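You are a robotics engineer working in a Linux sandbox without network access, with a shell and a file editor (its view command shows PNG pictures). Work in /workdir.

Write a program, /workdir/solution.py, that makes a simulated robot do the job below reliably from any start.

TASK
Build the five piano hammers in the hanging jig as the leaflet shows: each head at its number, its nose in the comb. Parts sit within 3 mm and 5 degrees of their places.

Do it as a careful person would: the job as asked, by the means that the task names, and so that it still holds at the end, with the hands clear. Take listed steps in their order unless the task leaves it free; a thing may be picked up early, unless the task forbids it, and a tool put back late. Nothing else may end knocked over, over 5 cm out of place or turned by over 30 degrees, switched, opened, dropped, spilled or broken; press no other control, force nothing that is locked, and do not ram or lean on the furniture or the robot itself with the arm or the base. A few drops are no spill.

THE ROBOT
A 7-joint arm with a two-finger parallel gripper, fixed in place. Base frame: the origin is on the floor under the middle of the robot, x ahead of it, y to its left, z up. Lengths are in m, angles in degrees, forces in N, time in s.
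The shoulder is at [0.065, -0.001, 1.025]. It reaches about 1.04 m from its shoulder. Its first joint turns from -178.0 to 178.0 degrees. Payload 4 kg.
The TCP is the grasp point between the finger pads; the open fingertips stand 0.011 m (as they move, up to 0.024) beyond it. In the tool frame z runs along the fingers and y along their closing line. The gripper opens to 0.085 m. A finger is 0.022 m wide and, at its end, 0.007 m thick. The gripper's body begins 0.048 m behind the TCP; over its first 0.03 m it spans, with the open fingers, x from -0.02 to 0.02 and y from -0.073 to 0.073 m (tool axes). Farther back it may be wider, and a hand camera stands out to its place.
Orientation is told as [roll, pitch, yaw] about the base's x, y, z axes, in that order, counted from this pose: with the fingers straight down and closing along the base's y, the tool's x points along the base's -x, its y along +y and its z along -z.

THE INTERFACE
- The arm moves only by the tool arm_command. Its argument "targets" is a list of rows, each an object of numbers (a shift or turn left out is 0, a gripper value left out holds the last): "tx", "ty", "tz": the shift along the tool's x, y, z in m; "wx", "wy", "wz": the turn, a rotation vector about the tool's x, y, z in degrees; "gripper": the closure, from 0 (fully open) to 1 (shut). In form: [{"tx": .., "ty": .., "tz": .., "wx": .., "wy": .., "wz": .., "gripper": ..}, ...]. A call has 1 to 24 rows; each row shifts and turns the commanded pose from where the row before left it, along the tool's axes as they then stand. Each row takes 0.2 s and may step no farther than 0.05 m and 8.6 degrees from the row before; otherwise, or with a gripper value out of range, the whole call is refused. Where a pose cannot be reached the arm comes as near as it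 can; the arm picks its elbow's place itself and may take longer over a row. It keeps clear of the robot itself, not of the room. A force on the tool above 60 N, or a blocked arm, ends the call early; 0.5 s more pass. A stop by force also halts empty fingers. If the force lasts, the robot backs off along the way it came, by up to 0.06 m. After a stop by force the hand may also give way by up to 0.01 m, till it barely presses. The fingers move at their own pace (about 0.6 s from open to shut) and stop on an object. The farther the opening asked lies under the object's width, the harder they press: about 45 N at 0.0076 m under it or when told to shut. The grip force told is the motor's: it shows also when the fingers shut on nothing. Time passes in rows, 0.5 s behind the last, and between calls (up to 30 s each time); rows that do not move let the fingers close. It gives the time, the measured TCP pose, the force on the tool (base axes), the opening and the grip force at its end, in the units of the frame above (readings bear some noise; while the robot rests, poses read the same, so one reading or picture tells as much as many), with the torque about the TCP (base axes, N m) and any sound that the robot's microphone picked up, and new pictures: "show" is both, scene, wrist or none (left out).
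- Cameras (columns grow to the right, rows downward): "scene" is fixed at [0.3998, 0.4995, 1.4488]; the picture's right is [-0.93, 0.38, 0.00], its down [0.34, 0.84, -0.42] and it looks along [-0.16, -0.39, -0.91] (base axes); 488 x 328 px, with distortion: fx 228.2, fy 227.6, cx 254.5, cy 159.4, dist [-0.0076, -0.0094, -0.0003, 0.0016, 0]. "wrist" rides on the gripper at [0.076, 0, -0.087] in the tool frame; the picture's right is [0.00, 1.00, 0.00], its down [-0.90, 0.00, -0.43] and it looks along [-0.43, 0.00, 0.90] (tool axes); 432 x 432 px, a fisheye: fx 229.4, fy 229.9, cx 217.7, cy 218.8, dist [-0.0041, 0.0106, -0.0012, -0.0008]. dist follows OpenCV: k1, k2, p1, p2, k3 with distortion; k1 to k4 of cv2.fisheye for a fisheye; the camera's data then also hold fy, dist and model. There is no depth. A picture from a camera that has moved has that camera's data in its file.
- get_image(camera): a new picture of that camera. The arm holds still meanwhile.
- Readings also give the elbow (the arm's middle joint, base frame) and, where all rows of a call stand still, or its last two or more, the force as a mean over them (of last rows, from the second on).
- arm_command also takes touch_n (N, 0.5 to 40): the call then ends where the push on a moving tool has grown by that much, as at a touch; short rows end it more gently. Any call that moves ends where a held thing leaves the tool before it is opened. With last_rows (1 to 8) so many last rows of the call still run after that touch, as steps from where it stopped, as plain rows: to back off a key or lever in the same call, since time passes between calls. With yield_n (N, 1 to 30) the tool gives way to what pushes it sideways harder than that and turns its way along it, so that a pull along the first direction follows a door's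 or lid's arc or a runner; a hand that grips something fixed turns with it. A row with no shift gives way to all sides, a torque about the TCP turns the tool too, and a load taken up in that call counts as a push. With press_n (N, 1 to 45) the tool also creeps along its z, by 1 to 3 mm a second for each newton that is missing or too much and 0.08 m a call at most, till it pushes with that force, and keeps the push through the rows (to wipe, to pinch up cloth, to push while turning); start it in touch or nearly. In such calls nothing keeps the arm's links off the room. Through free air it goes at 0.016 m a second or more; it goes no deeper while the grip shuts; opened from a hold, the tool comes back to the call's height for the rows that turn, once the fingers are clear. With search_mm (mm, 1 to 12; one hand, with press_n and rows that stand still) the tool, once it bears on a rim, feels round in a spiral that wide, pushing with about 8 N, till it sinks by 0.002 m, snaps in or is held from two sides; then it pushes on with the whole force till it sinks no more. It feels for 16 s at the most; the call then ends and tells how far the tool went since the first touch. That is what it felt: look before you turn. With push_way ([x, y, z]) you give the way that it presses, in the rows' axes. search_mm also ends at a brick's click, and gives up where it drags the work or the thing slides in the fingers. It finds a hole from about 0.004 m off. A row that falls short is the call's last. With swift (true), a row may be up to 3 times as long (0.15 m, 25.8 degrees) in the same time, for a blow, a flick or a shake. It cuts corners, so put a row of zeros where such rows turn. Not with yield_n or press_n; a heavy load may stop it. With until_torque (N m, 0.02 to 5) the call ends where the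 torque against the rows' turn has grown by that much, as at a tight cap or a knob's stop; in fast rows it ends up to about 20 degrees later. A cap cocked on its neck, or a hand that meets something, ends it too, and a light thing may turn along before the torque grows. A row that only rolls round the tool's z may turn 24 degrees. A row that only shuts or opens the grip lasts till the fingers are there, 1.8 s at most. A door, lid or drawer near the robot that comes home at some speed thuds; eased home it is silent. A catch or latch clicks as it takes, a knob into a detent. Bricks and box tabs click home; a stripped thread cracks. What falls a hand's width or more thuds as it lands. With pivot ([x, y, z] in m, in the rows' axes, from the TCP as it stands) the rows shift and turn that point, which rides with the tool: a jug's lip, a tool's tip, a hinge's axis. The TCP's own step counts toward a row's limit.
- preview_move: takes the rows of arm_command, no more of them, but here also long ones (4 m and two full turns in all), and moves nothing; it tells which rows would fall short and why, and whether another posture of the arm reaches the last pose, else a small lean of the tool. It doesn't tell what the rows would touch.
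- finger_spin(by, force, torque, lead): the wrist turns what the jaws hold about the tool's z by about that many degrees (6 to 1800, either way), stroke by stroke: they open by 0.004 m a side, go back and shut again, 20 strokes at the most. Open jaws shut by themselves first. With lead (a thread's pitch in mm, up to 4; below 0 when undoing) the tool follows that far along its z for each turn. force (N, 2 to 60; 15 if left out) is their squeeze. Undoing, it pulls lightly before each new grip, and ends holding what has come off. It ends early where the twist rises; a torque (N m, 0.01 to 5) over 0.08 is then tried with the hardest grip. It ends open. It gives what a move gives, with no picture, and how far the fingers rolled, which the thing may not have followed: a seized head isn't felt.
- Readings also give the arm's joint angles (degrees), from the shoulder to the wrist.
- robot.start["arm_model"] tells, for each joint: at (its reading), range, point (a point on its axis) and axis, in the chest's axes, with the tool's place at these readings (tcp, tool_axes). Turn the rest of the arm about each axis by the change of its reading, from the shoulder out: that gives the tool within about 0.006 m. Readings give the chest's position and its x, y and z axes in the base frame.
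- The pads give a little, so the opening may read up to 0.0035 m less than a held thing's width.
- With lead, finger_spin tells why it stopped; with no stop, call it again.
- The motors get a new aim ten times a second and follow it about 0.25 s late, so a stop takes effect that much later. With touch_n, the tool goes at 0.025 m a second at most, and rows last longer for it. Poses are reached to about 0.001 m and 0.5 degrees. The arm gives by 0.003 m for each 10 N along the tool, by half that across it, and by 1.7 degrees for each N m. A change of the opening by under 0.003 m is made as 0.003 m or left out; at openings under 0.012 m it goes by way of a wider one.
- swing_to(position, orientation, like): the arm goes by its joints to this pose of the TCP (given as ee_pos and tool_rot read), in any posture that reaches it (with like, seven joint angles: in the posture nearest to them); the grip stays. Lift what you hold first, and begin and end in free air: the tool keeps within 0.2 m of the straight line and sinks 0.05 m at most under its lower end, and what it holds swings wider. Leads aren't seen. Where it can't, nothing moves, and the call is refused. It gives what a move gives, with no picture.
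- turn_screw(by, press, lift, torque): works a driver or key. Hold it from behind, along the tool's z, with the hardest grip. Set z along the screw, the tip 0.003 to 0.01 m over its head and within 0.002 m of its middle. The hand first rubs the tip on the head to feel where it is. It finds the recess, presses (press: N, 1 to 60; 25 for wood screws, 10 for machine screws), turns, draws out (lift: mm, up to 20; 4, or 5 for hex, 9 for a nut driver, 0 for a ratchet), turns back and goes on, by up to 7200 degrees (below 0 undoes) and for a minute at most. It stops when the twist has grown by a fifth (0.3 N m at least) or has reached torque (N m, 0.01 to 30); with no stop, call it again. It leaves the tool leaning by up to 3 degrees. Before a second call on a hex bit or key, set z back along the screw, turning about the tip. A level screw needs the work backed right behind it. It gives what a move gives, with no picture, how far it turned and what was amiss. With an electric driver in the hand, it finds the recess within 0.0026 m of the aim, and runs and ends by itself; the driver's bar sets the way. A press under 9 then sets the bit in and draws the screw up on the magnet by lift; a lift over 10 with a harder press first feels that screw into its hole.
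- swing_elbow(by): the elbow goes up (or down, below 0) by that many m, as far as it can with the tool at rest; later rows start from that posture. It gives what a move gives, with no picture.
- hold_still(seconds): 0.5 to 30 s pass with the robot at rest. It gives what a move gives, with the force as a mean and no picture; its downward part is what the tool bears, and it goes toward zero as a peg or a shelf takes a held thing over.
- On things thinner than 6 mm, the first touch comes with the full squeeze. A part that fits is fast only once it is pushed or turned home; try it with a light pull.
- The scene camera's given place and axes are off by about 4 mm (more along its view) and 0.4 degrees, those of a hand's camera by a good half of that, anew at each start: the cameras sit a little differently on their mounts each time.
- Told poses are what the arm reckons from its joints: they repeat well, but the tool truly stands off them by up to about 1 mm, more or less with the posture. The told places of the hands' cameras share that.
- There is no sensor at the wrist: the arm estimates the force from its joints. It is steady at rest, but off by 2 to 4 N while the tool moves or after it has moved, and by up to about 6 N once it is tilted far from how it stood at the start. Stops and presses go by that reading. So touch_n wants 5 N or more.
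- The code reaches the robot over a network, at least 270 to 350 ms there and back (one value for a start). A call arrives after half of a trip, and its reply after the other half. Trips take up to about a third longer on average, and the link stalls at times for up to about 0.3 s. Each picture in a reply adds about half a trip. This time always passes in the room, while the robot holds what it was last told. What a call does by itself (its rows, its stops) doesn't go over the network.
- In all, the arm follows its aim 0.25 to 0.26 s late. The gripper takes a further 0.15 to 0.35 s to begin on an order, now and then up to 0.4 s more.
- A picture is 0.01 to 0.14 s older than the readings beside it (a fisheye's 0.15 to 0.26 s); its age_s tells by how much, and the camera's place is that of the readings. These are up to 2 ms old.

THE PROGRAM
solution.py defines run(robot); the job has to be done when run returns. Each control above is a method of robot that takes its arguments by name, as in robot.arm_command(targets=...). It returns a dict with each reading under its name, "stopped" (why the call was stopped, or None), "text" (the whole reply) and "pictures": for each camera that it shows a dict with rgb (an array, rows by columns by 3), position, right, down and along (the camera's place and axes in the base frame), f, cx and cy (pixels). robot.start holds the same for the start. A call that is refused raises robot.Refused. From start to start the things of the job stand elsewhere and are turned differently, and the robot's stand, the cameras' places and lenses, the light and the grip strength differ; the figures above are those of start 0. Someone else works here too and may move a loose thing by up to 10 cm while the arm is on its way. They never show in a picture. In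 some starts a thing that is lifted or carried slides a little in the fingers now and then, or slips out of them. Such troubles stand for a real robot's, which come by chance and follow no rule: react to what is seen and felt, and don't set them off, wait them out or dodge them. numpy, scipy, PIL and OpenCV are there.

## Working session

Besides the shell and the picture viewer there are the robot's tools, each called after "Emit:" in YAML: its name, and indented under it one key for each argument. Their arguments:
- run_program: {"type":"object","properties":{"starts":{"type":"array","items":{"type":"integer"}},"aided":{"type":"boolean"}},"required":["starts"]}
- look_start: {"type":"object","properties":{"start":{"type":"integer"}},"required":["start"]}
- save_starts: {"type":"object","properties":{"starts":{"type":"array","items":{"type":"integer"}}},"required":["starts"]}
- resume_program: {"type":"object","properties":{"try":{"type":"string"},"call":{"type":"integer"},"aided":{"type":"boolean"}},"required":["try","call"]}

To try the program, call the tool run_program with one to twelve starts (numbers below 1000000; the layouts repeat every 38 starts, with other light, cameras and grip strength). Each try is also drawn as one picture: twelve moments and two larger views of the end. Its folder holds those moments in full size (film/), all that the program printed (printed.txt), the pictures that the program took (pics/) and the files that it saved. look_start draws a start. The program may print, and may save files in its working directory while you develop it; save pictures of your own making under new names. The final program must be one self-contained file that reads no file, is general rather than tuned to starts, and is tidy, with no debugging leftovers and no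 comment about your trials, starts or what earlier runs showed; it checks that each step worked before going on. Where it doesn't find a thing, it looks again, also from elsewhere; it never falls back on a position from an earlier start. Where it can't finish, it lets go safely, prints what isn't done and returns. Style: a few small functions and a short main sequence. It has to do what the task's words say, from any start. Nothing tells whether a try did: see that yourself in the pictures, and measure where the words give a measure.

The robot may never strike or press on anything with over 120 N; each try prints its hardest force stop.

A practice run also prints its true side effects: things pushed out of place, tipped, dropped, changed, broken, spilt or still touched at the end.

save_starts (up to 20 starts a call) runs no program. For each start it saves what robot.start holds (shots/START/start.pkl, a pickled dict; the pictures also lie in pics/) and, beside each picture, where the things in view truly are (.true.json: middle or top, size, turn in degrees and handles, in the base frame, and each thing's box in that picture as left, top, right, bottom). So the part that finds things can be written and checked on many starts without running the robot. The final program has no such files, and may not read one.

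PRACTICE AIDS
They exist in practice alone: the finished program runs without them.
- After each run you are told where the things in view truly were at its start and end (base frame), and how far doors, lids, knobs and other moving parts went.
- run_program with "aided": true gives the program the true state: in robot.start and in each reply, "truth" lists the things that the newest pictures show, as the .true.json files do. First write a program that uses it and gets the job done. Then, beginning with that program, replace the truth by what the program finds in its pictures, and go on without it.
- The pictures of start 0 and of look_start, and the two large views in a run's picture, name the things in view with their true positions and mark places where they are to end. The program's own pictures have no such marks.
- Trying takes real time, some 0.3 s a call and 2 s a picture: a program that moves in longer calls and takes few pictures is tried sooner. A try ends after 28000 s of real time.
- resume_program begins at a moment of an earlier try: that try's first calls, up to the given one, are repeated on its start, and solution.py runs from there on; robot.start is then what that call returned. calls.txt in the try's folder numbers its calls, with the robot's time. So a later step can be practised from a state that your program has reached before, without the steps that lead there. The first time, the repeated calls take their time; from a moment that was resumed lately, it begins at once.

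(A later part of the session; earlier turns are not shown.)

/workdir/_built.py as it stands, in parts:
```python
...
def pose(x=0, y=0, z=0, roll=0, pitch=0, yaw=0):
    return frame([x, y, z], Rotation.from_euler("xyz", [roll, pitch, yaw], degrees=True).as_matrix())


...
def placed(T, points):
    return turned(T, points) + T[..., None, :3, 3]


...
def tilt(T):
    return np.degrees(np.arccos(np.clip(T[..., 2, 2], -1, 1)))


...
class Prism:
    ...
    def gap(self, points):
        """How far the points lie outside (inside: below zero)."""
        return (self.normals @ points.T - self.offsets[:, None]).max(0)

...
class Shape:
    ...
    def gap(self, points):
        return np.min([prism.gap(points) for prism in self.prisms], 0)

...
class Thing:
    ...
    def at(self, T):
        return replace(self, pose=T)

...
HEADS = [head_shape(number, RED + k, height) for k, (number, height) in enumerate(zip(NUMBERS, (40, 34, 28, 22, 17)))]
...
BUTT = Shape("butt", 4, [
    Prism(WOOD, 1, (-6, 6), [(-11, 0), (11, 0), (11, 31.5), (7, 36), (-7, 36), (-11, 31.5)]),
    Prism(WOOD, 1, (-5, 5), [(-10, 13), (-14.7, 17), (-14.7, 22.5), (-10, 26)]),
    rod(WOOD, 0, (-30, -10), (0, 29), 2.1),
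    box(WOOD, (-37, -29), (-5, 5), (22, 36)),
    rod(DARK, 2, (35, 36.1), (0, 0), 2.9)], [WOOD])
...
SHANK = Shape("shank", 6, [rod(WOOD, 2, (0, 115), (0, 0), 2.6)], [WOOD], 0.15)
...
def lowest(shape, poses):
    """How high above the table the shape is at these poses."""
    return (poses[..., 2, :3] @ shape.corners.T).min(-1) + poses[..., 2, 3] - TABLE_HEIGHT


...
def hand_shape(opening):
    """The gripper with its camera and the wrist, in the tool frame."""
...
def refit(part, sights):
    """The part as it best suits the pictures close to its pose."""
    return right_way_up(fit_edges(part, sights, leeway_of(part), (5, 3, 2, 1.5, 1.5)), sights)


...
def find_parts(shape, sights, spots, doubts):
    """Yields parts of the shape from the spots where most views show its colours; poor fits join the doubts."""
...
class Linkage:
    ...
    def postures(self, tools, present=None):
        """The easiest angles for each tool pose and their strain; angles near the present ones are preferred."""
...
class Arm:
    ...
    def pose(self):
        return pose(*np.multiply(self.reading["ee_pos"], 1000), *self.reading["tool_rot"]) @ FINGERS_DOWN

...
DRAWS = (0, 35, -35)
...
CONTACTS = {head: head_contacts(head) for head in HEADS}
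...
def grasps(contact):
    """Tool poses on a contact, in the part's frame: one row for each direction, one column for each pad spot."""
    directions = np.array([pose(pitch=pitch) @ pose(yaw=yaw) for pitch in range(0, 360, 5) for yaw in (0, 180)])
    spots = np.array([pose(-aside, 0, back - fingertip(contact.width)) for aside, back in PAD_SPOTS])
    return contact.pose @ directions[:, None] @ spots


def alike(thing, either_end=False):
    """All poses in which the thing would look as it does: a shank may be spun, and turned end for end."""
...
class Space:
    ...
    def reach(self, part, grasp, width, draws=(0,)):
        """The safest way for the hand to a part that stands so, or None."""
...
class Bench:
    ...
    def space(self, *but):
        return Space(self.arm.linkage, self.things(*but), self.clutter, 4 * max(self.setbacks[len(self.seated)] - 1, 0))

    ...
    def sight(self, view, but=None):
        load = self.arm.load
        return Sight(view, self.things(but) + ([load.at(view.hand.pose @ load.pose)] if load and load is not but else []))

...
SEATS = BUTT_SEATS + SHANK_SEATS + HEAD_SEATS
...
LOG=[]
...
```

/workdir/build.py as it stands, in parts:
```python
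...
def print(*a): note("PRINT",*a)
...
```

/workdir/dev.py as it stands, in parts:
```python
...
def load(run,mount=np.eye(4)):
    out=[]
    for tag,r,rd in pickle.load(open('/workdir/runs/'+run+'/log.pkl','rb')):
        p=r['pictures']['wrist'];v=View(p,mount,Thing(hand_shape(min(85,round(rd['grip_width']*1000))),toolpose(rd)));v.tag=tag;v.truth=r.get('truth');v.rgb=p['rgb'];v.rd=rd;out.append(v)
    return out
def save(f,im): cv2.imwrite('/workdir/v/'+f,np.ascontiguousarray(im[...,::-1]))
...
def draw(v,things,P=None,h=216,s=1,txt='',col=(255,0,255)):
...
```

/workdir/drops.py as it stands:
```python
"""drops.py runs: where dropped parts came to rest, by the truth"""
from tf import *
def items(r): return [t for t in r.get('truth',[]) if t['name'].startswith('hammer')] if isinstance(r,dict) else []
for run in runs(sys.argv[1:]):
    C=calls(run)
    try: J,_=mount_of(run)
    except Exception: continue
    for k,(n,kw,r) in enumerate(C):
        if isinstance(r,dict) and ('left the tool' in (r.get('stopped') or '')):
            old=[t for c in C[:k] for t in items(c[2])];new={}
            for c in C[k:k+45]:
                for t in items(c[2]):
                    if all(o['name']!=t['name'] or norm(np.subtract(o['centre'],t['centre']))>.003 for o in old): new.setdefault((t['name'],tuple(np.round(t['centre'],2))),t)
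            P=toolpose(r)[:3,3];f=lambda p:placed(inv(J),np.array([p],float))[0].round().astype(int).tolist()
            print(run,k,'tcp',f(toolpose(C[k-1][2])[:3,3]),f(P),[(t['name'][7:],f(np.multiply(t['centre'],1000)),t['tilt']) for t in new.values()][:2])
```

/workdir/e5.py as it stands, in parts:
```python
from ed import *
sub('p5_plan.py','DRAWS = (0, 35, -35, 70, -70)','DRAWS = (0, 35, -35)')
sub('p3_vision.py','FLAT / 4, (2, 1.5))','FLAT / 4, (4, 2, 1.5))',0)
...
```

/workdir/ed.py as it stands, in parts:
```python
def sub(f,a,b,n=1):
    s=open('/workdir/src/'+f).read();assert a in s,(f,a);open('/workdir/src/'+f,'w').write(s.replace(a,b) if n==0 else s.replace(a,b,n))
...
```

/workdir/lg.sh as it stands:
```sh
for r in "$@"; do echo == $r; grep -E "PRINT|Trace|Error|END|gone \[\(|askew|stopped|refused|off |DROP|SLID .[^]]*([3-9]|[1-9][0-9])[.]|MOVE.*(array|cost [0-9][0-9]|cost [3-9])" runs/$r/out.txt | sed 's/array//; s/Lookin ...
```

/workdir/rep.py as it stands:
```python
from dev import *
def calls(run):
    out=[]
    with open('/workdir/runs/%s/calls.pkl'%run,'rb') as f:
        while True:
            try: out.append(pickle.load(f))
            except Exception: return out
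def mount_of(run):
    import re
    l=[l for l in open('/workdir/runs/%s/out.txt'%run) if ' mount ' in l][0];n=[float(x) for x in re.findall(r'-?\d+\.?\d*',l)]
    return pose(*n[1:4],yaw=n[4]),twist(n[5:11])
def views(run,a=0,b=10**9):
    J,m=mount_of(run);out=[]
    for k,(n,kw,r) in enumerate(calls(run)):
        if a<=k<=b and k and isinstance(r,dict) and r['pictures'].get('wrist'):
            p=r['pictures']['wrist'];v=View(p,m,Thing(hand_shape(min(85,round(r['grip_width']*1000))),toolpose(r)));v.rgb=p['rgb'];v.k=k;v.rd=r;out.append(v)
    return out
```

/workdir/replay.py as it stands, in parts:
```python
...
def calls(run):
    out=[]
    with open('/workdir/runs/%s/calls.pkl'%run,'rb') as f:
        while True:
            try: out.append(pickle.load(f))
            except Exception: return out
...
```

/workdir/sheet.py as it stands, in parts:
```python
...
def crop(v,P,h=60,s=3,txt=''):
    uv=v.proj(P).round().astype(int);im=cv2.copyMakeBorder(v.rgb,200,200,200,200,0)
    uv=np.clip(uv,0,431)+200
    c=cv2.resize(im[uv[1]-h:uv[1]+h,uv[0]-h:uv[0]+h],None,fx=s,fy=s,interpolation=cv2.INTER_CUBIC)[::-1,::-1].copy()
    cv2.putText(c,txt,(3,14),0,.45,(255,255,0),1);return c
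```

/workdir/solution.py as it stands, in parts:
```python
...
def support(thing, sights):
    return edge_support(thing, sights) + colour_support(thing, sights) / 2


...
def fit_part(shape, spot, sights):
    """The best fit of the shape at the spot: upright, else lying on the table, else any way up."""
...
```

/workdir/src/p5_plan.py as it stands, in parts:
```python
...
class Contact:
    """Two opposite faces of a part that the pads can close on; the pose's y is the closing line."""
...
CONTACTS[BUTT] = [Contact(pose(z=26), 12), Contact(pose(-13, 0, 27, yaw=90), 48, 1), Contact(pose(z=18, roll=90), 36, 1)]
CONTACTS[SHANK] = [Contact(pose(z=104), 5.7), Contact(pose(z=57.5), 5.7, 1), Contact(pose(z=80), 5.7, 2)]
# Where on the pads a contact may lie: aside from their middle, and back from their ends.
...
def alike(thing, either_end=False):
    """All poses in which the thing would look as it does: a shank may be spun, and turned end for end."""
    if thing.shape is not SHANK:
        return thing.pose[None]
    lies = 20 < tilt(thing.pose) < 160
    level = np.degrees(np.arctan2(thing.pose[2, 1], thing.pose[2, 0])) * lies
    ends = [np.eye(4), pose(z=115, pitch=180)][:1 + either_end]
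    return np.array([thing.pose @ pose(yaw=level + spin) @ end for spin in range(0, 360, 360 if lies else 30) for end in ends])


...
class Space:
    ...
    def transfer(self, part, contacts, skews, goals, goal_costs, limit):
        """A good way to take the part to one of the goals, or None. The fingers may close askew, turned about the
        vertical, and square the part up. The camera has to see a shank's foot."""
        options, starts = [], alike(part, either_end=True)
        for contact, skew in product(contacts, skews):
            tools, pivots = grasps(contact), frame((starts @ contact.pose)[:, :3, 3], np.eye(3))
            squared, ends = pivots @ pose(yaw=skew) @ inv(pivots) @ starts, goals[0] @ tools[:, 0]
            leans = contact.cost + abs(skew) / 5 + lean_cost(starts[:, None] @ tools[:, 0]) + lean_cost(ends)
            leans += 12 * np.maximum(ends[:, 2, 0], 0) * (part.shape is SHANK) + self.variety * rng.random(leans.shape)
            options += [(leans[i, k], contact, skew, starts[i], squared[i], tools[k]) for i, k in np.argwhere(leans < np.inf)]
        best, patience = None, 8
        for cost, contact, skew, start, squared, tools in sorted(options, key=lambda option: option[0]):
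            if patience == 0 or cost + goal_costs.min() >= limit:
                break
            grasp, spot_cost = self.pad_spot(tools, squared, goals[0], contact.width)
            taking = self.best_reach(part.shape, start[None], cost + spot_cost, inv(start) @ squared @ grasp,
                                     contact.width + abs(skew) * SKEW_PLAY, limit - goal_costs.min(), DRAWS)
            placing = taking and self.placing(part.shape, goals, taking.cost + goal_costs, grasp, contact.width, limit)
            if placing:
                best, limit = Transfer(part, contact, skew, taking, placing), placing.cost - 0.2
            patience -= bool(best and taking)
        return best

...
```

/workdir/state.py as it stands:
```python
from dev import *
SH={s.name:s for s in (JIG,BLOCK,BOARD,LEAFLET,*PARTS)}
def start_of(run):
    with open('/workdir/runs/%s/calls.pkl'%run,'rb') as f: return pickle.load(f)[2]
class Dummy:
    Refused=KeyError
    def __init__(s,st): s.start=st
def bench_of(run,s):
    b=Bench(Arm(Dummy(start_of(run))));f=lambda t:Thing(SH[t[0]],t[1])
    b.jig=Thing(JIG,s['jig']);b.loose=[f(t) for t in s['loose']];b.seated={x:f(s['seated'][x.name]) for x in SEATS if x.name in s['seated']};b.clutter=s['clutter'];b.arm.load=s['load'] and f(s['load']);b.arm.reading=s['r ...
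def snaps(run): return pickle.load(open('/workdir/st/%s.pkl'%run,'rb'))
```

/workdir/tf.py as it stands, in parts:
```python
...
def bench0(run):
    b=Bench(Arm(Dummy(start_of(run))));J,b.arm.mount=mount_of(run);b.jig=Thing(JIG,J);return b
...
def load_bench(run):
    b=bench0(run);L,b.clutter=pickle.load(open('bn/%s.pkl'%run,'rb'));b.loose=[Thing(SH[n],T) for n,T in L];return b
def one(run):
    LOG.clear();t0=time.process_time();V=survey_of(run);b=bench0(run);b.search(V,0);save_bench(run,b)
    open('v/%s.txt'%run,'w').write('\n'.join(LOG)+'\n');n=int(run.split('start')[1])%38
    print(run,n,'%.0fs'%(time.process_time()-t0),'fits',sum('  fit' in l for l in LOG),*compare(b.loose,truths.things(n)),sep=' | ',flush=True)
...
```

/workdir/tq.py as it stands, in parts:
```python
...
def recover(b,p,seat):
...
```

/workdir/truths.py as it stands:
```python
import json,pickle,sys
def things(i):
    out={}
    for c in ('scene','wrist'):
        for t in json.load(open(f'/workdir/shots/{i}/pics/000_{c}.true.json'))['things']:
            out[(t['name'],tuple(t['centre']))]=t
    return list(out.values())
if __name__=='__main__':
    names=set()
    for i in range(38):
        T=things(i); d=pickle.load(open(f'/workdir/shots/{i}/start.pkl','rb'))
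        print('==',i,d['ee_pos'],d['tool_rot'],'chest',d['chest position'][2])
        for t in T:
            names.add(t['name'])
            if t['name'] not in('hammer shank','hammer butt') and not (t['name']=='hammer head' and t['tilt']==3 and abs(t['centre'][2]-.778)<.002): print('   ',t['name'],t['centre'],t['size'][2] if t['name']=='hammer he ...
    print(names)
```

```bash
cd /workdir && cat xd.py; cat tq_butt.txt | tail -8 | cut -c1-200; cat tq_head.txt | tail -8 | cut -c1-200; cat tq.py | head -50
```

```text
PATIENCE = 3
_R = np.random.default_rng()
_todo = {s.name for group in (BUTT_SEATS, SHANK_SEATS, HEAD_SEATS) for s in _R.choice(group, 1 + (group is SHANK_SEATS), replace=False)}
_fit_in, _swing = fit_in, Arm.swing
Arm.drop = False
def fit_in(bench, reach, seat):
    if seat.name in _todo:
        _todo.remove(seat.name); bench.arm.drop = True
    _fit_in(bench, reach, seat)
def swing(self, tools, angles):
    if self.load and self.drop and (_R.random() < 0.6 or self.drop == 2):
        j = _R.integers(4); self.drop = False
        _swing(self, tools[:j + 1], self.angles + (angles - self.angles) * (j + 1) / 4)
        lost = self.load; note("DROP", lost.shape.name, self.pose[:3, 3].round())
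        self.grip(self.opening + 12); self.grip(0)
        raise Setback(f"the {lost.shape.name} was dropped for practice")
    if self.load and self.drop: self.drop = 2
    _swing(self, tools, angles)
Arm.swing = swing
22 | 46 | 3 | [-84.  14.   6.] | tilt 90 dir -108 | butt>T90 c4/26 l5/5 w48 7s | head>T0 c0/12 l7/5 w11 1s | FAIL 1s
23 | 49 | 4 | [  95. -181.   24.] | tilt 90 dir 43 | head>T90 c5/26 l23/5 w14 17s | butt>T90 c11/35 l40/50 w36 5s | butt>T0 c7/17 l45/45 w48 1s | butt>seat c0/0 l10/10 w12 1s
24 | 45 | 1 | [-108.   38.    6.] | tilt 90 dir 94 | butt>T0 c11/21 l20/70 w48 4s | butt>seat c0/1 l10/10 w12 1s
25 | 41 | 3 | [-107.   92.    6.] | tilt 90 dir -126 | head>T0 c2/12 l9/20 w11 2s | butt>T0 c10/20 l45/45 w48 1s | butt>seat c0/0 l10/10 w12 1s
26 | 38 | 3 | [-122.  -27.    6.] | tilt 90 dir -113 | head>T0 c6/17 l23/30 w77 14s | butt>T0 c10/21 l40/50 w48 2s | butt>seat c0/1 l5/5 w12 1s
27 | 39 | 1 | [-125. -159.    6.] | tilt 90 dir 78 | head>T0 c3/13 l10/5 w10 5s | butt>T90 c4/26 l5/5 w36 3s | FAIL 2s
28 | 42 | 2 | [-108.   50.    6.] | tilt 90 dir -138 | butt>T0 c11/21 l30/60 w48 3s | butt>seat c0/0 l10/10 w12 1s
29 | 38 | 3 | [ 59. 158.  24.] | tilt 90 dir -119 | head>T0 c6/17 l23/30 w77 13s | FAIL 9s
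22 | 49 | 10 | [  10. -165.   16.] | tilt 165 dir 19 | FAIL 2s
23 | 40 | 14 | [ 106. -189.    5.] | tilt 90 dir 132 | head>T90 c5/25 l0/0 w17 13s | head>T0 c20/30 l25/65 w77 draw 6s | head>seat c0/0 l0/0 w11 1s
24 | 43 | 10 | [  24. -172.    5.] | tilt 90 dir 25 | head>T90 c4/24 l0/0 w14 6s | head>T0 c11/21 l60/30 w77 16s | head>seat c0/0 l0/0 w11 0s
25 | 38 | 12 | [-79. 106.  12.] | tilt 172 dir 100 | FAIL 4s
26 | 48 | 11 | [  70. -170.    5.] | tilt 90 dir -62 | head>T90 c5/24 l0/0 w34 4s | head>T0 c12/23 l45/45 w77 9s | head>seat c0/1 l0/0 w11 1s
27 | 41 | 14 | [ -27. -143.    5.] | tilt 90 dir -12 | head>T90 c4/26 l0/0 w77 3s | head>T0 c20/30 l25/65 w77 draw 5s | head>seat c0/1 l0/0 w11 1s
28 | 38 | 13 | [-37.  43.  18.] | tilt 90 dir 90 | head>T0 c16/27 l70/20 w77 draw 12s | head>seat c0/1 l0/0 w11 0s
29 | 39 | 10 | [  17. -175.    5.] | tilt 90 dir 33 | head>T90 c7/27 l0/0 w40 13s | head>T0 c12/22 l45/45 w77 15s | head>seat c0/0 l0/0 w11 1s
"""tq.py kind n: plans the recovery of parts dropped at random round the jig"""
from tf import *
from scipy.spatial import ConvexHull
R=np.random.default_rng(int(sys.argv[3]) if sys.argv[3:] else 1)
def staged(run,n):
    b=load_bench(run)
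    for seat in SEATS[:n+1]:
        b.loose.remove(next(p for p in b.loose if p.shape is seat.shape))
    for seat in SEATS[:n]: b.seated[seat]=Thing(seat.shape,b.jig.pose@seat.pose)
    return b
def hit(b,p,m=-.3):
    c=placed(p.pose,p.shape.cloud)
    return min(t.gap(c).min() for t in b.things())<m
def floor(things,P,top):
    h=np.zeros(len(P))
    for t in things:
        for pr in t.shape.prisms:
            if placed(t.pose,pr.corners)[:,2].min()>740+top: continue
            for z in np.arange(60,0,-1.): h=np.maximum(h,z*(pr.gap(placed(inv(t.pose),np.c_[P[:,:2],np.full(len(P),740+z)]))<0))
    return h
def dropped(b,shape):
    while True:
        c=placed(b.jig.pose,np.array([[R.uniform(-130,110),R.uniform(-190,190),0]]))[0];yaw=R.uniform(0,360)
        if shape is SHANK:
            s=np.linspace(-57,57,39);P=c+np.outer(s,[np.cos(np.radians(yaw)),np.sin(np.radians(yaw)),0]);h=floor(b.things(),P,R.choice([14,60]))
            best=min(((np.max(h-k*s),k) for k in np.linspace(-.8,.8,161)))
            p=Thing(SHANK,pose(c[0],c[1],740+best[0]+3.2,yaw=yaw)@pose(pitch=90-np.degrees(np.arctan(best[1])))@pose(z=-57.5))
            if abs(best[1])<1e-6: p.pose=shifted(p.pose,-.6*UP)
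        else:
            w=stances(shape)[R.choice([1,2,1,2,1,2,3,4] if shape is BUTT else [1,2,1,2,0,3])]
            T=pose(*c,yaw=yaw)@resting(shape,w);h=floor(b.things(),placed(T,shape.corners),14)
            if np.ptp(h)>1.5: continue
            p=Thing(shape,shifted(T,(h.max()+.7*(h.max()>0))*UP))
        if not hit(b,p): return p
def recover(b,p,seat):
    out=[];b.loose=[t for t in b.loose if t.shape is not seat.shape]+[p] if p.shape in(BUTT,SHANK) and False else b.loose+[p]
    keep=[t for t in b.loose if t.shape is p.shape and t is not p]
    for t in keep: b.loose.remove(t);b.clutter=np.vstack([b.clutter,placed(t.pose,t.shape.cloud)])
    for _ in range(5):
        t0=time.process_time()
        try: plan,s=next_move(b,seat)
        except Setback as e: return out+['FAIL %.0fs'%(time.process_time()-t0)]
        b.loose.remove(plan.part)
        out.append('%s>%s c%.0f/%.0f l%.0f/%.0f w%.0f%s %.0fs'%(plan.part.shape.name[:4],'seat' if s else 'T%.0f'%tilt(plan.placing.part.pose),plan.taking.cost,plan.placing.cost,180-tilt(plan.taking.tool),180-tilt(plan.placing.tool),plan.contact.width,' draw'*int(plan.taking.draw.any())+' skew%d'%plan.skew*bool(plan.skew),time.process_time()-t0))
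        if s: return out
        b.loose.append(Thing(plan.part.shape,plan.placing.part.pose,disorder(plan.placing.part.pose)))
    return out+['LOOP']
if __name__=='__main__':
    kind=['butt','shank','head'].index(sys.argv[1]);RS=runs(['015*']);fails=[]
    for i in range(int(sys.argv[2])):
```

```bash
cd /workdir && sed -i 's/^PATIENCE = 3/PATIENCE = 4/' xd.py && python build.py xd.py && rm -rf src_023 && cp -r src src_023
```

```text
(no output)
```

Emit:
run_program:
  starts: [83,84,95]
  aided: true

```text
start 83: the program ran to its end; ended at 3661 s after 1220 calls; force stops 0; side effects: hm shank1 on the floor; picture: runs/024_start83/film.png
truly, at the start (base frame, m): hammer butt middle [0.363, 0.094, 0.758], turned 161.0 degrees; hammer shank middle [0.356, 0.366, 0.803], turned -95.0 degrees; hammer head middle [0.551, -0.038, 0.778], turned -171.0 degrees; hammer butt middle [0.642, 0.3, 0.758], turned -73.0 degrees; hammer shank middle [0.395, 0.363, 0.803], turned -95.0 degrees; hammer head middle [0.368, -0.125, 0.754], turned -113.0 degrees; hammer butt middle [0.378, 0.193, 0.758], turned -179.0 degrees; hammer shank middle [0.435, 0.359, 0.803], turned -95.0 degrees; hammer head middle [0.595, -0.031, 0.778], turned -171.0 degrees; hammer butt middle [0.428, 0.513, 0.758], turned 166.0 degrees; hammer shank middle [0.475, 0.356, 0.803], turned -95.0 degrees; hammer head middle [0.464, -0.053, 0.778], turned -171.0 degrees; hammer butt middle [0.551, 0.43, 0.758], turned -171.0 degrees; hammer shank middle [0.515, 0.352, 0.803], turned -95.0 degrees; hammer head middle [0.508, -0.045, 0.778], turned -171.0 degrees; peg board middle [0.507, -0.044, 0.761], turned -81.0 degrees
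truly, at the end (base frame, m): hammer butt middle [0.467, 0.212, 0.774], turned -90.0 degrees; hammer head middle [0.551, -0.038, 0.778], turned -171.0 degrees; hammer butt middle [0.467, 0.086, 0.774], turned -89.0 degrees; hammer shank middle [0.48, 0.17, 0.835], turned -151.0 degrees; hammer head middle [0.368, -0.125, 0.754], turned -113.0 degrees; hammer butt middle [0.467, 0.254, 0.774], turned -90.0 degrees; hammer shank middle [0.434, 0.139, 0.755], turned 178.0 degrees; hammer head middle [0.595, -0.031, 0.778], turned -171.0 degrees; hammer butt middle [0.467, 0.128, 0.774], turned -90.0 degrees; hammer shank middle [0.48, 0.212, 0.835], turned -149.0 degrees; hammer head middle [0.464, -0.053, 0.778], turned -171.0 degrees; hammer butt middle [0.467, 0.17, 0.774], turned -90.0 degrees; hammer shank middle [0.48, 0.254, 0.835], turned -149.0 degrees; hammer head middle [0.508, -0.045, 0.778], turned -171.0 degrees; soft pedal middle [0.441, -0.225, 0.748], turned -90.0 degrees; sustain pedal middle [0.419, -0.289, 0.748], turned -90.0 degrees

start 84: the program ran to its end; ended at 2577 s after 932 calls; force stops 0; side effects: none; picture: runs/024_start84/film.png
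truly, at the start (base frame, m): hammer butt middle [0.34, -0.59, 0.758], turned 180.0 degrees; hammer shank middle [0.308, -0.298, 0.803], turned 175.0 degrees; hammer head middle [-0.127, -0.391, 0.77], turned -85.0 degrees; hammer butt middle [0.214, -0.275, 0.758], turned 56.0 degrees; hammer shank middle [0.305, -0.338, 0.803], turned 175.0 degrees; hammer head middle [0.015, -0.291, 0.754], turned -108.0 degrees; hammer butt middle [0.324, -0.52, 0.758], turned -64.0 degrees; hammer shank middle [0.301, -0.378, 0.803], turned 175.0 degrees; hammer head middle [-0.154, -0.419, 0.778], turned 85.0 degrees; hammer butt middle [0.309, -0.204, 0.758], turned -118.0 degrees; hammer shank middle [0.297, -0.417, 0.803], turned 175.0 degrees; hammer head middle [-0.143, -0.287, 0.778], turned 85.0 degrees; hammer butt middle [0.392, -0.403, 0.758], turned -119.0 degrees; hammer shank middle [0.294, -0.457, 0.803], turned 175.0 degrees; hammer head middle [-0.146, -0.331, 0.778], turned 85.0 degrees; shank block middle [0.301, -0.378, 0.754], turned 175.0 degrees
truly, at the end (base frame, m): hammer butt middle [0.078, -0.367, 0.774], turned 180.0 degrees; hammer shank middle [0.078, -0.38, 0.835], turned -136.0 degrees; hammer head middle [-0.127, -0.391, 0.77], turned -85.0 degrees; hammer butt middle [0.204, -0.367, 0.774], turned 180.0 degrees; hammer shank middle [0.12, -0.381, 0.835], turned 30.0 degrees; hammer head middle [-0.171, -0.521, 0.754], turned -180.0 degrees; hammer butt middle [0.036, -0.367, 0.774], turned 180.0 degrees; hammer shank middle [0.146, -0.368, 0.792], turned 107.0 degrees; hammer head middle [-0.154, -0.419, 0.778], turned 85.0 degrees; hammer butt middle [0.12, -0.367, 0.774], turned 180.0 degrees; hammer shank middle [0.204, -0.38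, 0.835], turned 120.0 degrees; hammer head middle [-0.143, -0.287, 0.778], turned 85.0 degrees; hammer butt middle [0.162, -0.367, 0.774], turned -180.0 degrees; hammer shank middle [0.162, -0.38, 0.835], turned 30.0 degrees; hammer head middle [-0.146, -0.331, 0.778], turned 85.0 degrees; peg board middle [-0.145, -0.331, 0.761], turned 175.0 degrees

start 95: the program ran to its end; ended at 2067 s after 758 calls; force stops 0; side effects: none; picture: runs/024_start95/film.png
truly, at the start (base frame, m): hammer butt middle [0.397, -0.414, 0.758], turned -85.0 degrees; hammer shank middle [0.322, -0.364, 0.803], turned 175.0 degrees; hammer head middle [-0.134, -0.439, 0.778], turned 84.0 degrees; hammer butt middle [0.312, -0.611, 0.758], turned -21.0 degrees; hammer shank middle [0.319, -0.403, 0.803], turned 175.0 degrees; hammer head middle [-0.072, -0.236, 0.754], turned 93.0 degrees; hammer butt middle [0.412, -0.519, 0.758], turned 75.0 degrees; hammer shank middle [0.315, -0.443, 0.803], turned 175.0 degrees; hammer head middle [-0.138, -0.482, 0.778], turned 84.0 degrees; hammer butt middle [0.076, -0.335, 0.758], turned 159.0 degrees; hammer shank middle [0.312, -0.483, 0.803], turned 175.0 degrees; hammer head middle [-0.125, -0.351, 0.778], turned 84.0 degrees; hammer butt middle [0.241, -0.368, 0.758], turned -46.0 degrees; hammer shank middle [0.309, -0.523, 0.803], turned 175.0 degrees; hammer head middle [-0.129, -0.395, 0.778], turned 84.0 degrees; peg board middle [-0.128, -0.395, 0.761], turned 174.0 degrees
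truly, at the end (base frame, m): hammer butt middle [0.12, -0.417, 0.774], turned 180.0 degrees; hammer shank middle [0.078, -0.43, 0.835], turned -151.0 degrees; hammer head middle [-0.134, -0.439, 0.778], turned 84.0 degrees; hammer butt middle [0.162, -0.417, 0.774], turned -179.0 degrees; hammer shank middle [0.185, -0.411, 0.779], turned -146.0 degrees; hammer head middle [-0.072, -0.236, 0.754], turned 93.0 degrees; hammer butt middle [0.078, -0.417, 0.774], turned 180.0 degrees; hammer shank middle [0.162, -0.43, 0.835], turned -150.0 degrees; hammer head middle [-0.138, -0.482, 0.778], turned 84.0 degrees; hammer butt middle [0.204, -0.417, 0.774], turned 179.0 degrees; hammer shank middle [0.203, -0.429, 0.836], turned -63.0 degrees; hammer head middle [-0.125, -0.351, 0.778], turned 84.0 degrees; hammer butt middle [0.036, -0.417, 0.774], turned -180.0 degrees; hammer shank middle [0.12, -0.43, 0.835], turned -12.0 degrees; hammer head middle [-0.129, -0.395, 0.778], turned 84.0 degrees; shank block middle [0.315, -0.442, 0.754], turned 175.0 degrees
```

```bash
cd /workdir && sh lg.sh 024_start83 024_start84 024_start95 | cut -c1-130 | grep -v "MOVE head"
```

```text
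== 024_start83
[48]   stopped: the held thing left the tool; the commanded pose is now the measured one
[48] PRINT  the butt slipped out of the fingers.
[77] MOVE butt to (([-140.,   40.,   18.]), 'tilt 0') t 263.3 w 48 cost 10.5 20.2 lean 48 30
[130]   stopped: the held thing left the tool; the commanded pose is now the measured one
[130] PRINT  the butt slipped out of the fingers.
[172]   stopped: stopped in row 4: the held thing left the tool; the commanded pose is now the measured one
[172] PRINT  the butt slipped out of the fingers.
[213] MOVE butt to (([-140.,  -65.,   18.]), 'tilt 0') t 682.9 w 12 cost 2.5 13.2 lean 28 30
[253] MOVE butt to butt 1 t 775.9 w 12 cost 3.4 4.6 lean 30 30
[317]   load SLID [-1.7 -0.3 -7.7  0.2  5.5  0.3] 0.71
[317] PRINT  the butt has slid too far in the fingers.
[510] MOVE butt to (([-140.,   25.,   18.]), 'tilt 0') t 1330.6 w 12 cost 0.1 9.9 lean 0 0
[657] PRINT  the shank slipped out of the fingers.
[746] DROP shank [434. 215. 948.]
[748] PRINT  the shank was dropped for practice.
[893]   stopped: the held thing left the tool; the commanded pose is now the measured one
[893] PRINT  the shank slipped out of the fingers.
[999] PRINT  no part for shank 66 is within reach.
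[1220] PRINT Not done: shank 66, shank 88, head 1, head 22, head 44, head 66, head 88
[1220] END cpu 713
== 024_start84
[113] MOVE butt to butt 22 t 287.3 w 12 cost 4.3 4.5 lean 10 10
[130] DROP butt [ 280. -519.  974.]
[132] PRINT  the butt was dropped for practice.
[297] MOVE butt to (([145., 265.,   8.]), 'tilt 90') t 727.2 w 36 cost 11.1 34.4 lean 25 65
[337] PRINT  no part for butt 88 is within reach.
[381] MOVE butt to (([145., 265.,  18.]), 'tilt 0') t 963.4 w 48 cost 11.2 22.7 lean 20 70
[571] DROP shank [ 119. -380. 1048.]
[573] PRINT  the shank was dropped for practice.
[676] DROP shank [ 219. -324.  935.]
[678] PRINT  the shank was dropped for practice.
[706]   gone [('shank', ([ 144., -373.,  796.]))]
[718] MOVE shank to shank 66 t 1791.3 w 5.7 cost 19.6 21.2 lean 20 70
[767] PRINT  no part for shank 88 is within reach.
[932] PRINT Not done: shank 88, head 1, head 22, head 44, head 66, head 88
[932] END cpu 679
== 024_start95
[91] DROP butt [ 162. -367.  860.]
[93] PRINT  the butt was dropped for practice.
[273] MOVE butt to (([-155.,  115.,   18.]), 'tilt 0') t 667.0 w 12 cost 7.0 16.6 lean 50 40
[465] DROP shank [ 121. -431. 1047.]
[467] PRINT  the shank was dropped for practice.
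[554] DROP shank [ 190. -406.  961.]
[556] PRINT  the shank was dropped for practice.
[627] PRINT  no part for shank 88 is within reach.
[749] MOVE shank to (([-140.,  100.,    7.]), 'tilt 90') t 2017.7 w 5.7 cost 16.0 37.8 lean 5 20
[757] PRINT  there is no room to take the shank.
[758] PRINT Not done: shank 88, head 1, head 22, head 44, head 66, head 88
[758] END cpu 515
```

```bash
cd /workdir && export OMP_NUM_THREADS=1 && python drops.py '024*' | cut -c1-220; f(){ awk -F'[][]' -v a=$2 -v b=$3 '$2>=a && $2<=b' runs/$1/out.txt | grep -E "found|MOVE|PRINT|inspect|gone \[\(" | cut -c1-140 | uniq -f1 | head -$4; echo; }; f 024_start83 657 1220 24; f 024_start84 676 932 14; f 024_start95 554 758 14; python - <<'E'
from PIL import Image
ims=[Image.open('runs/024_start%d/film.png'%s).crop((720,600,1200,1000)) for s in (83,84,95)]
W=Image.new('RGB',(1440,400))
for i,im in enumerate(ims): W.paste(im,(480*i,0))
W.save('v/a.png')
E
```

```text
024_start83 48 tcp [-102, 12, 98] [-53, 49, 102] [('butt', [-76, -3, 11], 73), ('butt', [-79, -3, 40], 77)]
024_start83 130 tcp [-120, -85, 97] [-33, 24, 105] [('butt', [-45, 22, 30], 0), ('butt', [-48, 25, 19], 59)]
024_start83 172 tcp [-38, 18, 55] [-38, 18, 84] [('butt', [-48, 25, 19], 59)]
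024_start83 893 tcp [-125, 197, 182] [-60, -21, 211] [('shank', [-133, -61, 3], 90), ('shank', [-231, -63, -707], 64)]
[657] PRINT Looking again, because the shank slipped out of the fingers.
[687]   found shank [ -6. 183.  63.] tilt 3
[687] MOVE shank to shank 22 t 1720.0 w 5.7 cost 0.0 0.3 lean 3 0
[694]   inspect [ 0.1  0.2  0.   0.1 -0.1 -0. ] low 5.9 edges 0.79
[731] MOVE shank to shank 44 t 1802.8 w 5.7 cost 0.0 0.3 lean 0 0
[739]   inspect [-0.2  0.9  0.   0.2  0.1  0. ] low 6.0 edges 0.74
[748] PRINT Looking again, because the shank was dropped for practice.
[834] MOVE shank to shank 44 t 2173.0 w 5.7 cost 0.0 0.3 lean 0 0
[842]   inspect [-1.3  1.4  0.   0.7  0.7  0. ] low 6.0 edges 0.70
[878] MOVE shank to shank 66 t 2274.8 w 5.7 cost 0.0 0.4 lean 0 0
[886]   inspect [-0.5  0.8  0.   0.3  0.3  0. ] low 6.0 edges 0.80
[893] PRINT Looking again, because the shank slipped out of the fingers.
[999] PRINT Looking again, because no part for shank 66 is within reach.
[1220] PRINT Not done: shank 66, shank 88, head 1, head 22, head 44, head 66, head 88

[678] PRINT Looking again, because the shank was dropped for practice.
[706]   gone [('shank', array([ 144., -373.,  796.]))]
[718]   found shank [-105.   34.    3.] tilt 90
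[718]   found shank [-12.  26.  52.] tilt 80
[718] MOVE shank to shank 66 t 1791.3 w 5.7 cost 19.6 21.2 lean 20 70
[726]   inspect [0.  0.1 0.4 0.1 0.  0. ] low 0.0 edges 0.71
[767] PRINT Looking again, because no part for shank 88 is within reach.
[821]   found shank [-12.  26.  53.] tilt 97
[821] PRINT Looking again, because no part for shank 88 is within reach.
[877]   found shank [-12.  26.  54.] tilt 83
[877] PRINT Looking again, because no part for shank 88 is within reach.
[932]   found shank [-12.  26.  53.] tilt 82
[932] PRINT Looking again, because no part for shank 88 is within reach.
[932] PRINT Not done: shank 88, head 1, head 22, head 44, head 66, head 88

[556] PRINT Looking again, because the shank was dropped for practice.
[583]   found shank [-19.  65.  39.] tilt 116
[583] MOVE shank to shank 66 t 1382.2 w 5.7 cost 0.0 0.3 lean 0 0
[591]   inspect [-0.8 -2.1  0.  -0.3  0.2 -0. ] low 6.0 edges 0.76
[627] PRINT Looking again, because no part for shank 88 is within reach.
[668]   found shank [-20.  65.  40.] tilt 115
[668] PRINT Looking again, because no part for shank 88 is within reach.
[709]   found shank [-19.  64.  41.] tilt 114
[709] PRINT Looking again, because no part for shank 88 is within reach.
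[749]   found shank [-19.  64.  41.] tilt 65
[749] MOVE shank to (array([-140.,  100.,    7.]), 'tilt 90') t 2017.7 w 5.7 cost 16.0 37.8 lean 5 20
[757]   inspect [ 0.6 -0.   1.6  0.1  0.8 -0.2] low 12.4 edges 0.65
[757] PRINT Looking again, because there is no room to take the shank.
[758] PRINT Not done: shank 88, head 1, head 22, head 44, head 66, head 88
```

View /workdir/v/a.png

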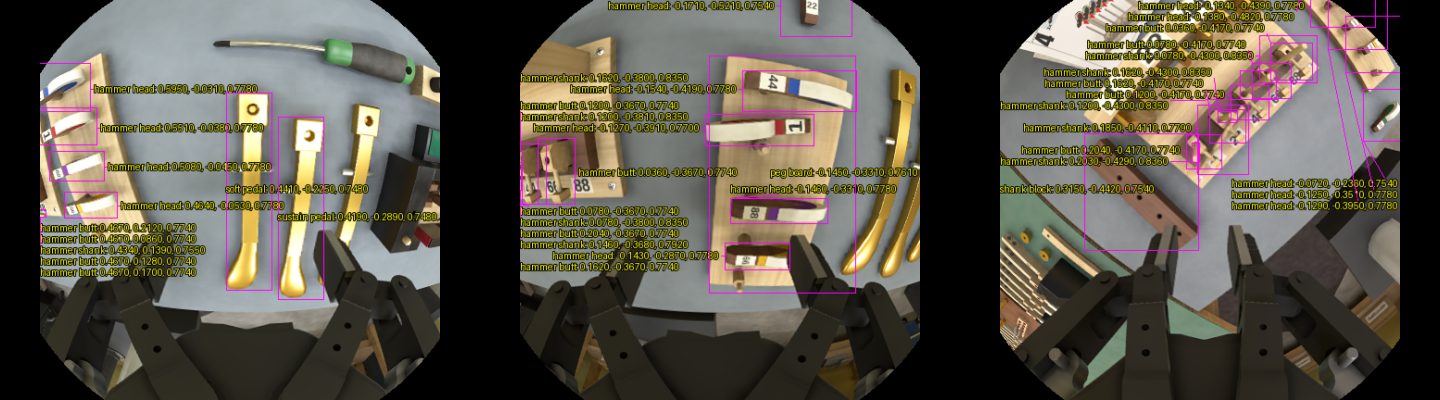

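```bash
cd /workdir && export OMP_NUM_THREADS=1 && python drops.py '01[3-9]*' '02[0-3]*' | grep -i "shank" | cut -c1-200; cat show.py; awk -F'[][]' '$2>=748 && $2<=835' runs/024_start83/out.txt | grep -E " fit shank" | cut -c1-100 | sort -k11 -r | head -8
```

```text
013_start5 565 tcp [112, 207, 340] [103, 152, 318] [('shank', [36, 167, 9], 83), ('shank', [36, 166, 10], 83)]
018_start123 425 tcp [-20, 130, 199] [-24, 124, 200] [('shank', [-23, 98, 43], 53), ('shank', [-22, 115, 31], 59)]
022_start53 348 tcp [-6, 199, 182] [-1, 158, 192] [('shank', [1, 162, 58], 0)]
022_start53 387 tcp [-46, 202, 127] [-46, 202, 157] [('shank', [-45, 202, 92], 1), ('shank', [-46, 203, 118], 0)]
022_start53 656 tcp [1, 163, 308] [6, 144, 308] [('shank', [27, 97, 17], 88)]
from rep import *
run=sys.argv[1];C=calls(run)
for k in range(int(sys.argv[2]),int(sys.argv[3])+1):
    nm,kw,r=C[k]
    if isinstance(r,str): print(k,nm,kw,r);continue
    T=toolpose(r)
    print(k,nm[:5],len(kw.get('targets',[])),{a:b for a,b in kw.items() if a not in('targets','like','position','orientation')},'t%.0f'%r['t'],T[:3,3].round(1),'lean %.0f'%(180-tilt(T)),'w%.1f'%(r['grip_width']*1000),r['wrist_force'],np.round(r['joint angles']).astype(int),(r['stopped'] or '')[:30])
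    if r['pictures'] and sys.argv[4:]:
        for t in r.get('truth',[]):
            if t['name'].startswith('hammer') and norm(np.multiply(t['centre'],1000)-T[:3,3])<float(sys.argv[4]): print('      ',t['name'],t['centre'],t['yaw'],t['tilt'],t['foot_top_z'])
[778]    fit shank [427. 142. 743.] tilt 90 colour 0.53 edges 0.62 views 2
[806]    fit shank [281. 509. 751.] tilt 77 colour 0.25 edges 0.61 views 4
[778]    fit shank [311. 511. 747.] tilt 98 colour 0.15 edges 0.57 views 4
[778]    fit shank [464. -38. 755.] tilt 119 colour -0.03 edges 0.56 views 5
[806]    fit shank [429. 126. 743.] tilt 90 colour 0.74 edges 0.54 views 3
[806]    fit shank [573. 151. 751.] tilt 91 colour 0.06 edges 0.52 views 5
[806]    fit shank [573. 150. 752.] tilt 93 colour 0.06 edges 0.52 views 5
[834]    fit shank [544. -41. 777.] tilt 54 colour -0.40 edges 0.51 views 3
```

```bash
cd /workdir && export OMP_NUM_THREADS=1 OPENBLAS_NUM_THREADS=1 && python build.py && cat > y2.py <<'E'
from tf import *
CASES={'024_start84':(9,767,796),'024_start95':(9,627,656),'024_start83':(8,893,922)}
def staged(run):
    n,a,z=CASES[run];b=load_bench(run)
    b.loose=[t for t in b.loose if t.shape not in (BUTT,SHANK)]
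    b.seated={s:Thing(s.shape,b.jig.pose@s.pose) for s in SEATS[:n]}
    b.foreign=KDTree(b.clutter[:,:2])
    return b,views(run,a,z)
if __name__=='__main__':
  out={}
  for run in sys.argv[1:] or CASES:
    if not os.path.exists('bn/%s.pkl'%run): one(run)
    b,V=staged(run);LOG.clear();t0=time.process_time()
    sights=[b.sight(v) for v in V]
    spots=b.spots([4,12,22,34,46]);loc=placed(inv(b.jig.pose),spots);spots=spots[(abs(loc[:,1])<140)&(abs(loc[:,0])<100)]
    p=next(find_parts(SHANK,sights,spots,[]),None)
    print(run,len(V),p and placed(inv(b.jig.pose),placed(p.pose,np.array([[0,0,0],[0,0,115.]]))).round(1),'%.0fs'%(time.process_time()-t0),*LOG[:5],sep='\n  ')
    if p: pickle.dump(p.pose,open('v/%s.pose'%run,'wb'))
E
time python y2.py
```

```text
024_start84 | 8 | 34s | fits | 13
024_start84
  11
  [[-25.9  80.8  41.4]
 [  1.5 -28.6  64.1]]
  8s
     fit shank [ 146. -368.  793.] tilt 79 colour 0.35 edges 0.85 views 5
024_start95 | 19 | 25s | fits | 13 | EXTRA shank [ 310. -523.  804.]
024_start95
  11
  [[ -8.1  12.5  64.6]
 [-30.6 115.4  18.4]]
  9s
     fit shank [ 185. -411.  782.] tilt 114 colour 0.27 edges 0.80 views 5
024_start83 | 7 | 31s | fits | 13
024_start83
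  10
  None
  28s
     fit shank [575. 147. 743.] tilt 90 colour 0.31 edges 0.30 views 5
     fit shank [575.  99. 753.] tilt 89 colour 0.02 edges 0.43 views 5
     fit shank [575. 192. 743.] tilt 90 colour 0.26 edges 0.35 views 5
     fit shank [434.  99. 752.] tilt 92 colour 0.02 edges 0.72 views 5
     fit shank [575. 185. 743.] tilt 90 colour 0.22 edges 0.34 views 5
real	2m18.919s
user	2m15.249s
sys	0m1.487s
```

```bash
cd /workdir && export OMP_NUM_THREADS=1 OPENBLAS_NUM_THREADS=1 && python - <<'E'
from ed import sub
sub('p5_plan.py','''    return np.array([thing.pose @ pose(yaw=level + spin) @ end for spin in range(0, 360, 360 if lies else 30) for end in ends])
''','''    spins = range(0, 360, 30) if not lies else (0, 20, -20, 40, -40) if lowest(SHANK, thing.pose) > 5 else (0,)
    return np.array([thing.pose @ pose(yaw=level + spin) @ end for spin in spins for end in ends])
''')
sub('p5_plan.py','CONTACTS[SHANK] = [Contact(pose(z=104), 5.7), Contact(pose(z=57.5), 5.7, 1), Contact(pose(z=80), 5.7, 2)]',
'CONTACTS[SHANK] = [Contact(pose(z=z), 5.7, cost) for z, cost in ((104, 0), (57.5, 1), (80, 2), (69, 3), (92, 3), (111, 3))]')
E
python build.py; cat > y3.py <<'E'
from y2 import *
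from tq import recover
for run in ['024_start84','024_start95','024_start83']:
    n=CASES[run][0];b=load_bench(run)
    b.loose=[t for t in b.loose if t.shape not in (BUTT,SHANK)]
    b.seated={s:Thing(s.shape,b.jig.pose@s.pose) for s in SEATS[:n]}
    T=pickle.load(open('v/%s.pose'%run,'rb')) if run[-2:]!='83' else b.jig.pose@pose(-46,-31,14.7,yaw=88)@pose(pitch=90)@pose(z=-57.5)
    print(run,recover(b,Thing(SHANK,T),SEATS[n]),flush=True)
E
time timeout 400 python y3.py
```

```text
024_start84 ['head>T0 c0/12 l7/5 w11 60s', 'shan>T90 c13/36 l20/10 w6 skew-15 265s', 'shan>seat c9/11 l20/70 w6 4s']
real	6m40.020s
user	6m38.146s
sys	0m0.193s
```

```bash
cd /workdir && export OMP_NUM_THREADS=1 OPENBLAS_NUM_THREADS=1 && cat > y4.py <<'E'
from y2 import *
def case(run):
    n=CASES[run][0];b=load_bench(run)
    b.loose=[t for t in b.loose if t.shape not in (BUTT,SHANK,*HEADS)]
    b.seated={s:Thing(s.shape,b.jig.pose@s.pose) for s in SEATS[:n]}
    T=pickle.load(open('v/%s.pose'%run,'rb')) if run[-2:]!='83' else b.jig.pose@pose(-46,-31,14.7,yaw=88)@pose(pitch=90)@pose(z=-57.5)
    return b,Thing(SHANK,T),SEATS[n]
if __name__=='__main__':
  for run in CASES:
    b,p,seat=case(run);sp=b.space();t0=time.process_time();out=[]
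    for i,st in enumerate(alike(p,True)):
        for c in CONTACTS[SHANK]:
            G=grasps(c);lean=180-tilt(st@G[:,0])
            for k in np.where(lean<60)[0]:
                if (k//2)%2: continue
                for j in (1,2):
                    g=sp.gap(hand_shape(14),st@G[k,j])
                    if g>0.3: out.append((round(g,1),(0,20,-20,40,-40)[i//2],i%2,c.pose[2,3],round(lean[k]),k,j,st,G[k,j]))
    out.sort(key=lambda o:-o[0]);print(run,len(out),'%.0fs'%(time.process_time()-t0))
    for o in out[:8]:
        r=sp.reach(p.at(o[-2]),o[-1],5.7,DRAWS);print('  ',*o[:-2],r and (round(r.cost,1),r.draw.round()),'strain %.1f'%b.arm.linkage.postures((o[-2]@o[-1])[None])[1][0])
E
time timeout 200 python y4.py
```

```text
024_start84 36 9s
   2.6 40 0 57.5 39 100 2 None strain 13877.9
   2.6 40 0 57.5 39 101 2 None strain 13913.4
   2.6 40 1 57.5 39 28 2 None strain 13877.9
   2.6 40 1 57.5 39 29 2 None strain 13913.4
   2.5 40 0 69.0 57 120 2 None strain 0.9
   2.5 40 0 69.0 57 121 2 None strain 1.7
   2.2 40 0 104.0 39 104 2 None strain 21541.8
   2.2 40 0 104.0 39 105 2 None strain 21584.4
024_start95 64 9s
   4.9 -40 1 111.0 52 32 2 (np.float64(3.8), array([-0., -0.,  0.])) strain 1.4
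   4.9 -40 1 111.0 52 33 2 (np.float64(4.3), array([ 0.,  0., -0.])) strain 1.4
   4.6 -40 1 111.0 52 32 1 (np.float64(3.6), array([-0., -0.,  0.])) strain 1.3
   4.6 -40 1 111.0 52 33 1 (np.float64(4.3), array([ 0.,  0., -0.])) strain 1.3
   4.6 -40 1 111.0 45 36 1 None strain 234.2
   4.6 -40 1 111.0 45 36 2 (np.float64(4.3), array([-0., -0.,  0.])) strain 295.6
   4.6 -40 1 111.0 45 37 1 None strain 104.0
   4.6 -40 1 111.0 45 37 2 None strain 144.8
024_start83 12 7s
   1.7 -20 1 92.0 20 36 2 None strain 0.1
   1.7 -20 1 92.0 20 37 2 None strain 0.1
   0.8 -20 1 104.0 20 36 2 None strain 0.1
   0.8 -20 1 104.0 20 37 2 None strain 0.1
   0.8 -20 1 111.0 20 36 2 None strain 0.2
   0.8 -20 1 111.0 20 37 2 None strain 0.2
   0.6 -20 0 69.0 20 108 2 None strain 0.1
   0.6 -20 0 69.0 20 109 2 None strain 0.1
real	0m31.142s
user	0m30.672s
sys	0m0.381s
```

```bash
cd /workdir && export OMP_NUM_THREADS=1 OPENBLAS_NUM_THREADS=1 && python - <<'E'
from ed import sub
sub('p5_plan.py','(80, 2), (69, 3), (92, 3), (111, 3))','(80, 2), (111, 3))')
sub('p5_plan.py','sorted(options, key=lambda option: option[0]):','sorted(options, key=lambda option: option[0])[:2400]:')
sub('p5_plan.py','"""All poses in which the thing would look as it does: a shank may be spun, and turned end for end."""','''"""Poses in which the thing would look as it does: a shank may be turned end for end, and spun as far as the
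    fingers can follow."""''')
E
python build.py; cat > y3.py <<'E'
from y4 import *
from tq import recover
b,p,seat=case('024_start95');print(recover(b,p,seat),flush=True)
b,p,seat=case('024_start95');p.pose=b.jig.pose@pose(27,97,15,yaw=60)@pose(pitch=90)@pose(z=-57.5);b.seated={s:t for s,t in b.seated.items()};print(recover(b,p,seat),flush=True)
E
time timeout 150 python y3.py; python build.py final; python lint.py; awk 'length>140' solution.py | wc -l; wc -l solution.py; grep -nE "DEV|note\(|open\(|pickle|truth" solution.py
```

```text
['shan>T90 c14/36 l55/15 w6 53s', 'shan>seat c8/9 l55/35 w6 3s']
['FAIL 26s']
unused local points in gap
unused local eye in entry
unused local rays in entry
unused local tooth in jig_shape
unused local shape in poll
unused local spots in poll
unused local level in alike
unused local ends in alike
unused local draws in reach
unused local tips in pad_spot
unused local rest in free_places
unused local block in in_block
unused local y in in_block
unused local but in things
unused local level in go_over
unused local swing in slides
unused local leeway in take_aim
unused local bench in open_seats
unused globals ['BLUE', 'GREEN', 'Seat', 'YELLOW', 'head_contacts', 'head_shape', 'run']
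longest 132 lines 1647
0
1647 solution.py
real	1m24.261s
user	1m23.514s
sys	0m0.535s
```

```bash
cd /workdir && export OMP_NUM_THREADS=1 OPENBLAS_NUM_THREADS=1 && python build.py && cat > y3.py <<'E'
from y4 import *
from tq import recover
run='022_start53';C=calls(run);J,m=mount_of(run)
t=[t for c in C[700:720] for t in c[2].get('truth',[]) if t['name']=='hammer shank' and 80<t['tilt']<100][-1];print(t['centre'],t['yaw'])
b=bench0(run);V=views(run,690,720);b.seated={s:Thing(s.shape,b.jig.pose@s.pose) for s in SEATS[:9]}
S=[b.sight(v) for v in V[-4:]];p=fit_part(SHANK,np.multiply(t['centre'],1000),S);print(placed(inv(J),placed(p.pose,np.array([[0,0,0],[0,0,115.]]))).round(),support(p,S))
print(recover(b,p,SEATS[9]),flush=True)
E
time timeout 100 python y3.py; python build.py final; sed -n 1,20p solution.py
```

```text
[0.506, 0.017, 0.755] -166.0
[[ 46.  42.   3.]
 [ 12. 152.   3.]] 1.0492434970466396
['FAIL 6s']
"""Build five piano hammers in the hanging jig: butts, then shanks, then heads.

Things are modelled as convex prisms and found in the wrist camera's pictures by
their colours and edges. Lengths are in mm and angles in degrees; a pose is a
4 x 4 matrix, in the base frame unless said otherwise.
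"""
from collections import Counter
from contextlib import suppress
from copy import copy
from dataclasses import dataclass, replace
from functools import cached_property, lru_cache
from itertools import product, takewhile

import cv2
import numpy as np
from numpy.linalg import inv, norm
from scipy.spatial import KDTree
from scipy.spatial.transform import Rotation

# ---------------------------------------------------------------- poses
real	0m12.512s
user	0m11.755s
sys	0m0.702s
```

```bash
cd /workdir && export OMP_NUM_THREADS=1 OPENBLAS_NUM_THREADS=1 && python build.py && sed -i 's/^S=\[/V=views(run,690,710);S=nearest([b.sight(v) for v in V],np.multiply(t["centre"],1000),5);0 and [/; s/0 and \[b.sight(v) for v in V\[-4:\]\];//' y3.py && timeout 100 python y3.py; python build.py final
```

```text
[0.506, 0.017, 0.755] -166.0
[[ 56.  95.   3.]
 [-53. 132.   3.]] 0.0
['FAIL 4s']
```

```bash
cd /workdir && export OMP_NUM_THREADS=1 OPENBLAS_NUM_THREADS=1 && python build.py && cat > y3.py <<'E'
from y4 import *
from tq import recover
run='022_start53';C=calls(run)
b=bench0(run);V=views(run,711,719);b.seated={s:Thing(s.shape,b.jig.pose@s.pose) for s in SEATS[:9]}
S=[b.sight(v) for v in V];p=refit(Thing(SHANK,b.jig.pose@pose(27,97,15,yaw=107)@pose(pitch=90)@pose(z=-57.5)),S);print(placed(inv(b.jig.pose),placed(p.pose,np.array([[0,0,0],[0,0,115.]]))).round(),support(p,S))
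print(recover(b,p,SEATS[9]),flush=True)
E
timeout 100 python y3.py; python build.py final
```

```text
[[ 42.  41.  14.]
 [ 13. 152.  17.]] 0.9034425831445859
['shan>seat c6/7 l54/35 w6 10s']
```

```bash
cd /workdir && rm -rf src_025 && cp -r src src_025 && cp solution.py final_025.py && md5sum solution.py && python -c "
import random
random.seed(7);s=random.sample(range(1000,999999),20);print(s,[x%38 for x in s])"
```

```text
36cc7244052fb8df97122558082706a3  solution.py
[340563, 994908, 159176, 415002, 683554, 51631, 76954, 862168, 562913, 99702, 384452, 612097, 61816, 954893, 533084, 226127, 40317, 91122, 455710, 439485] [7, 30, 32, 4, 10, 27, 4, 24, 19, 28, 6, 31, 28, 29, 20, 27, 37, 36, 14, 15]
```

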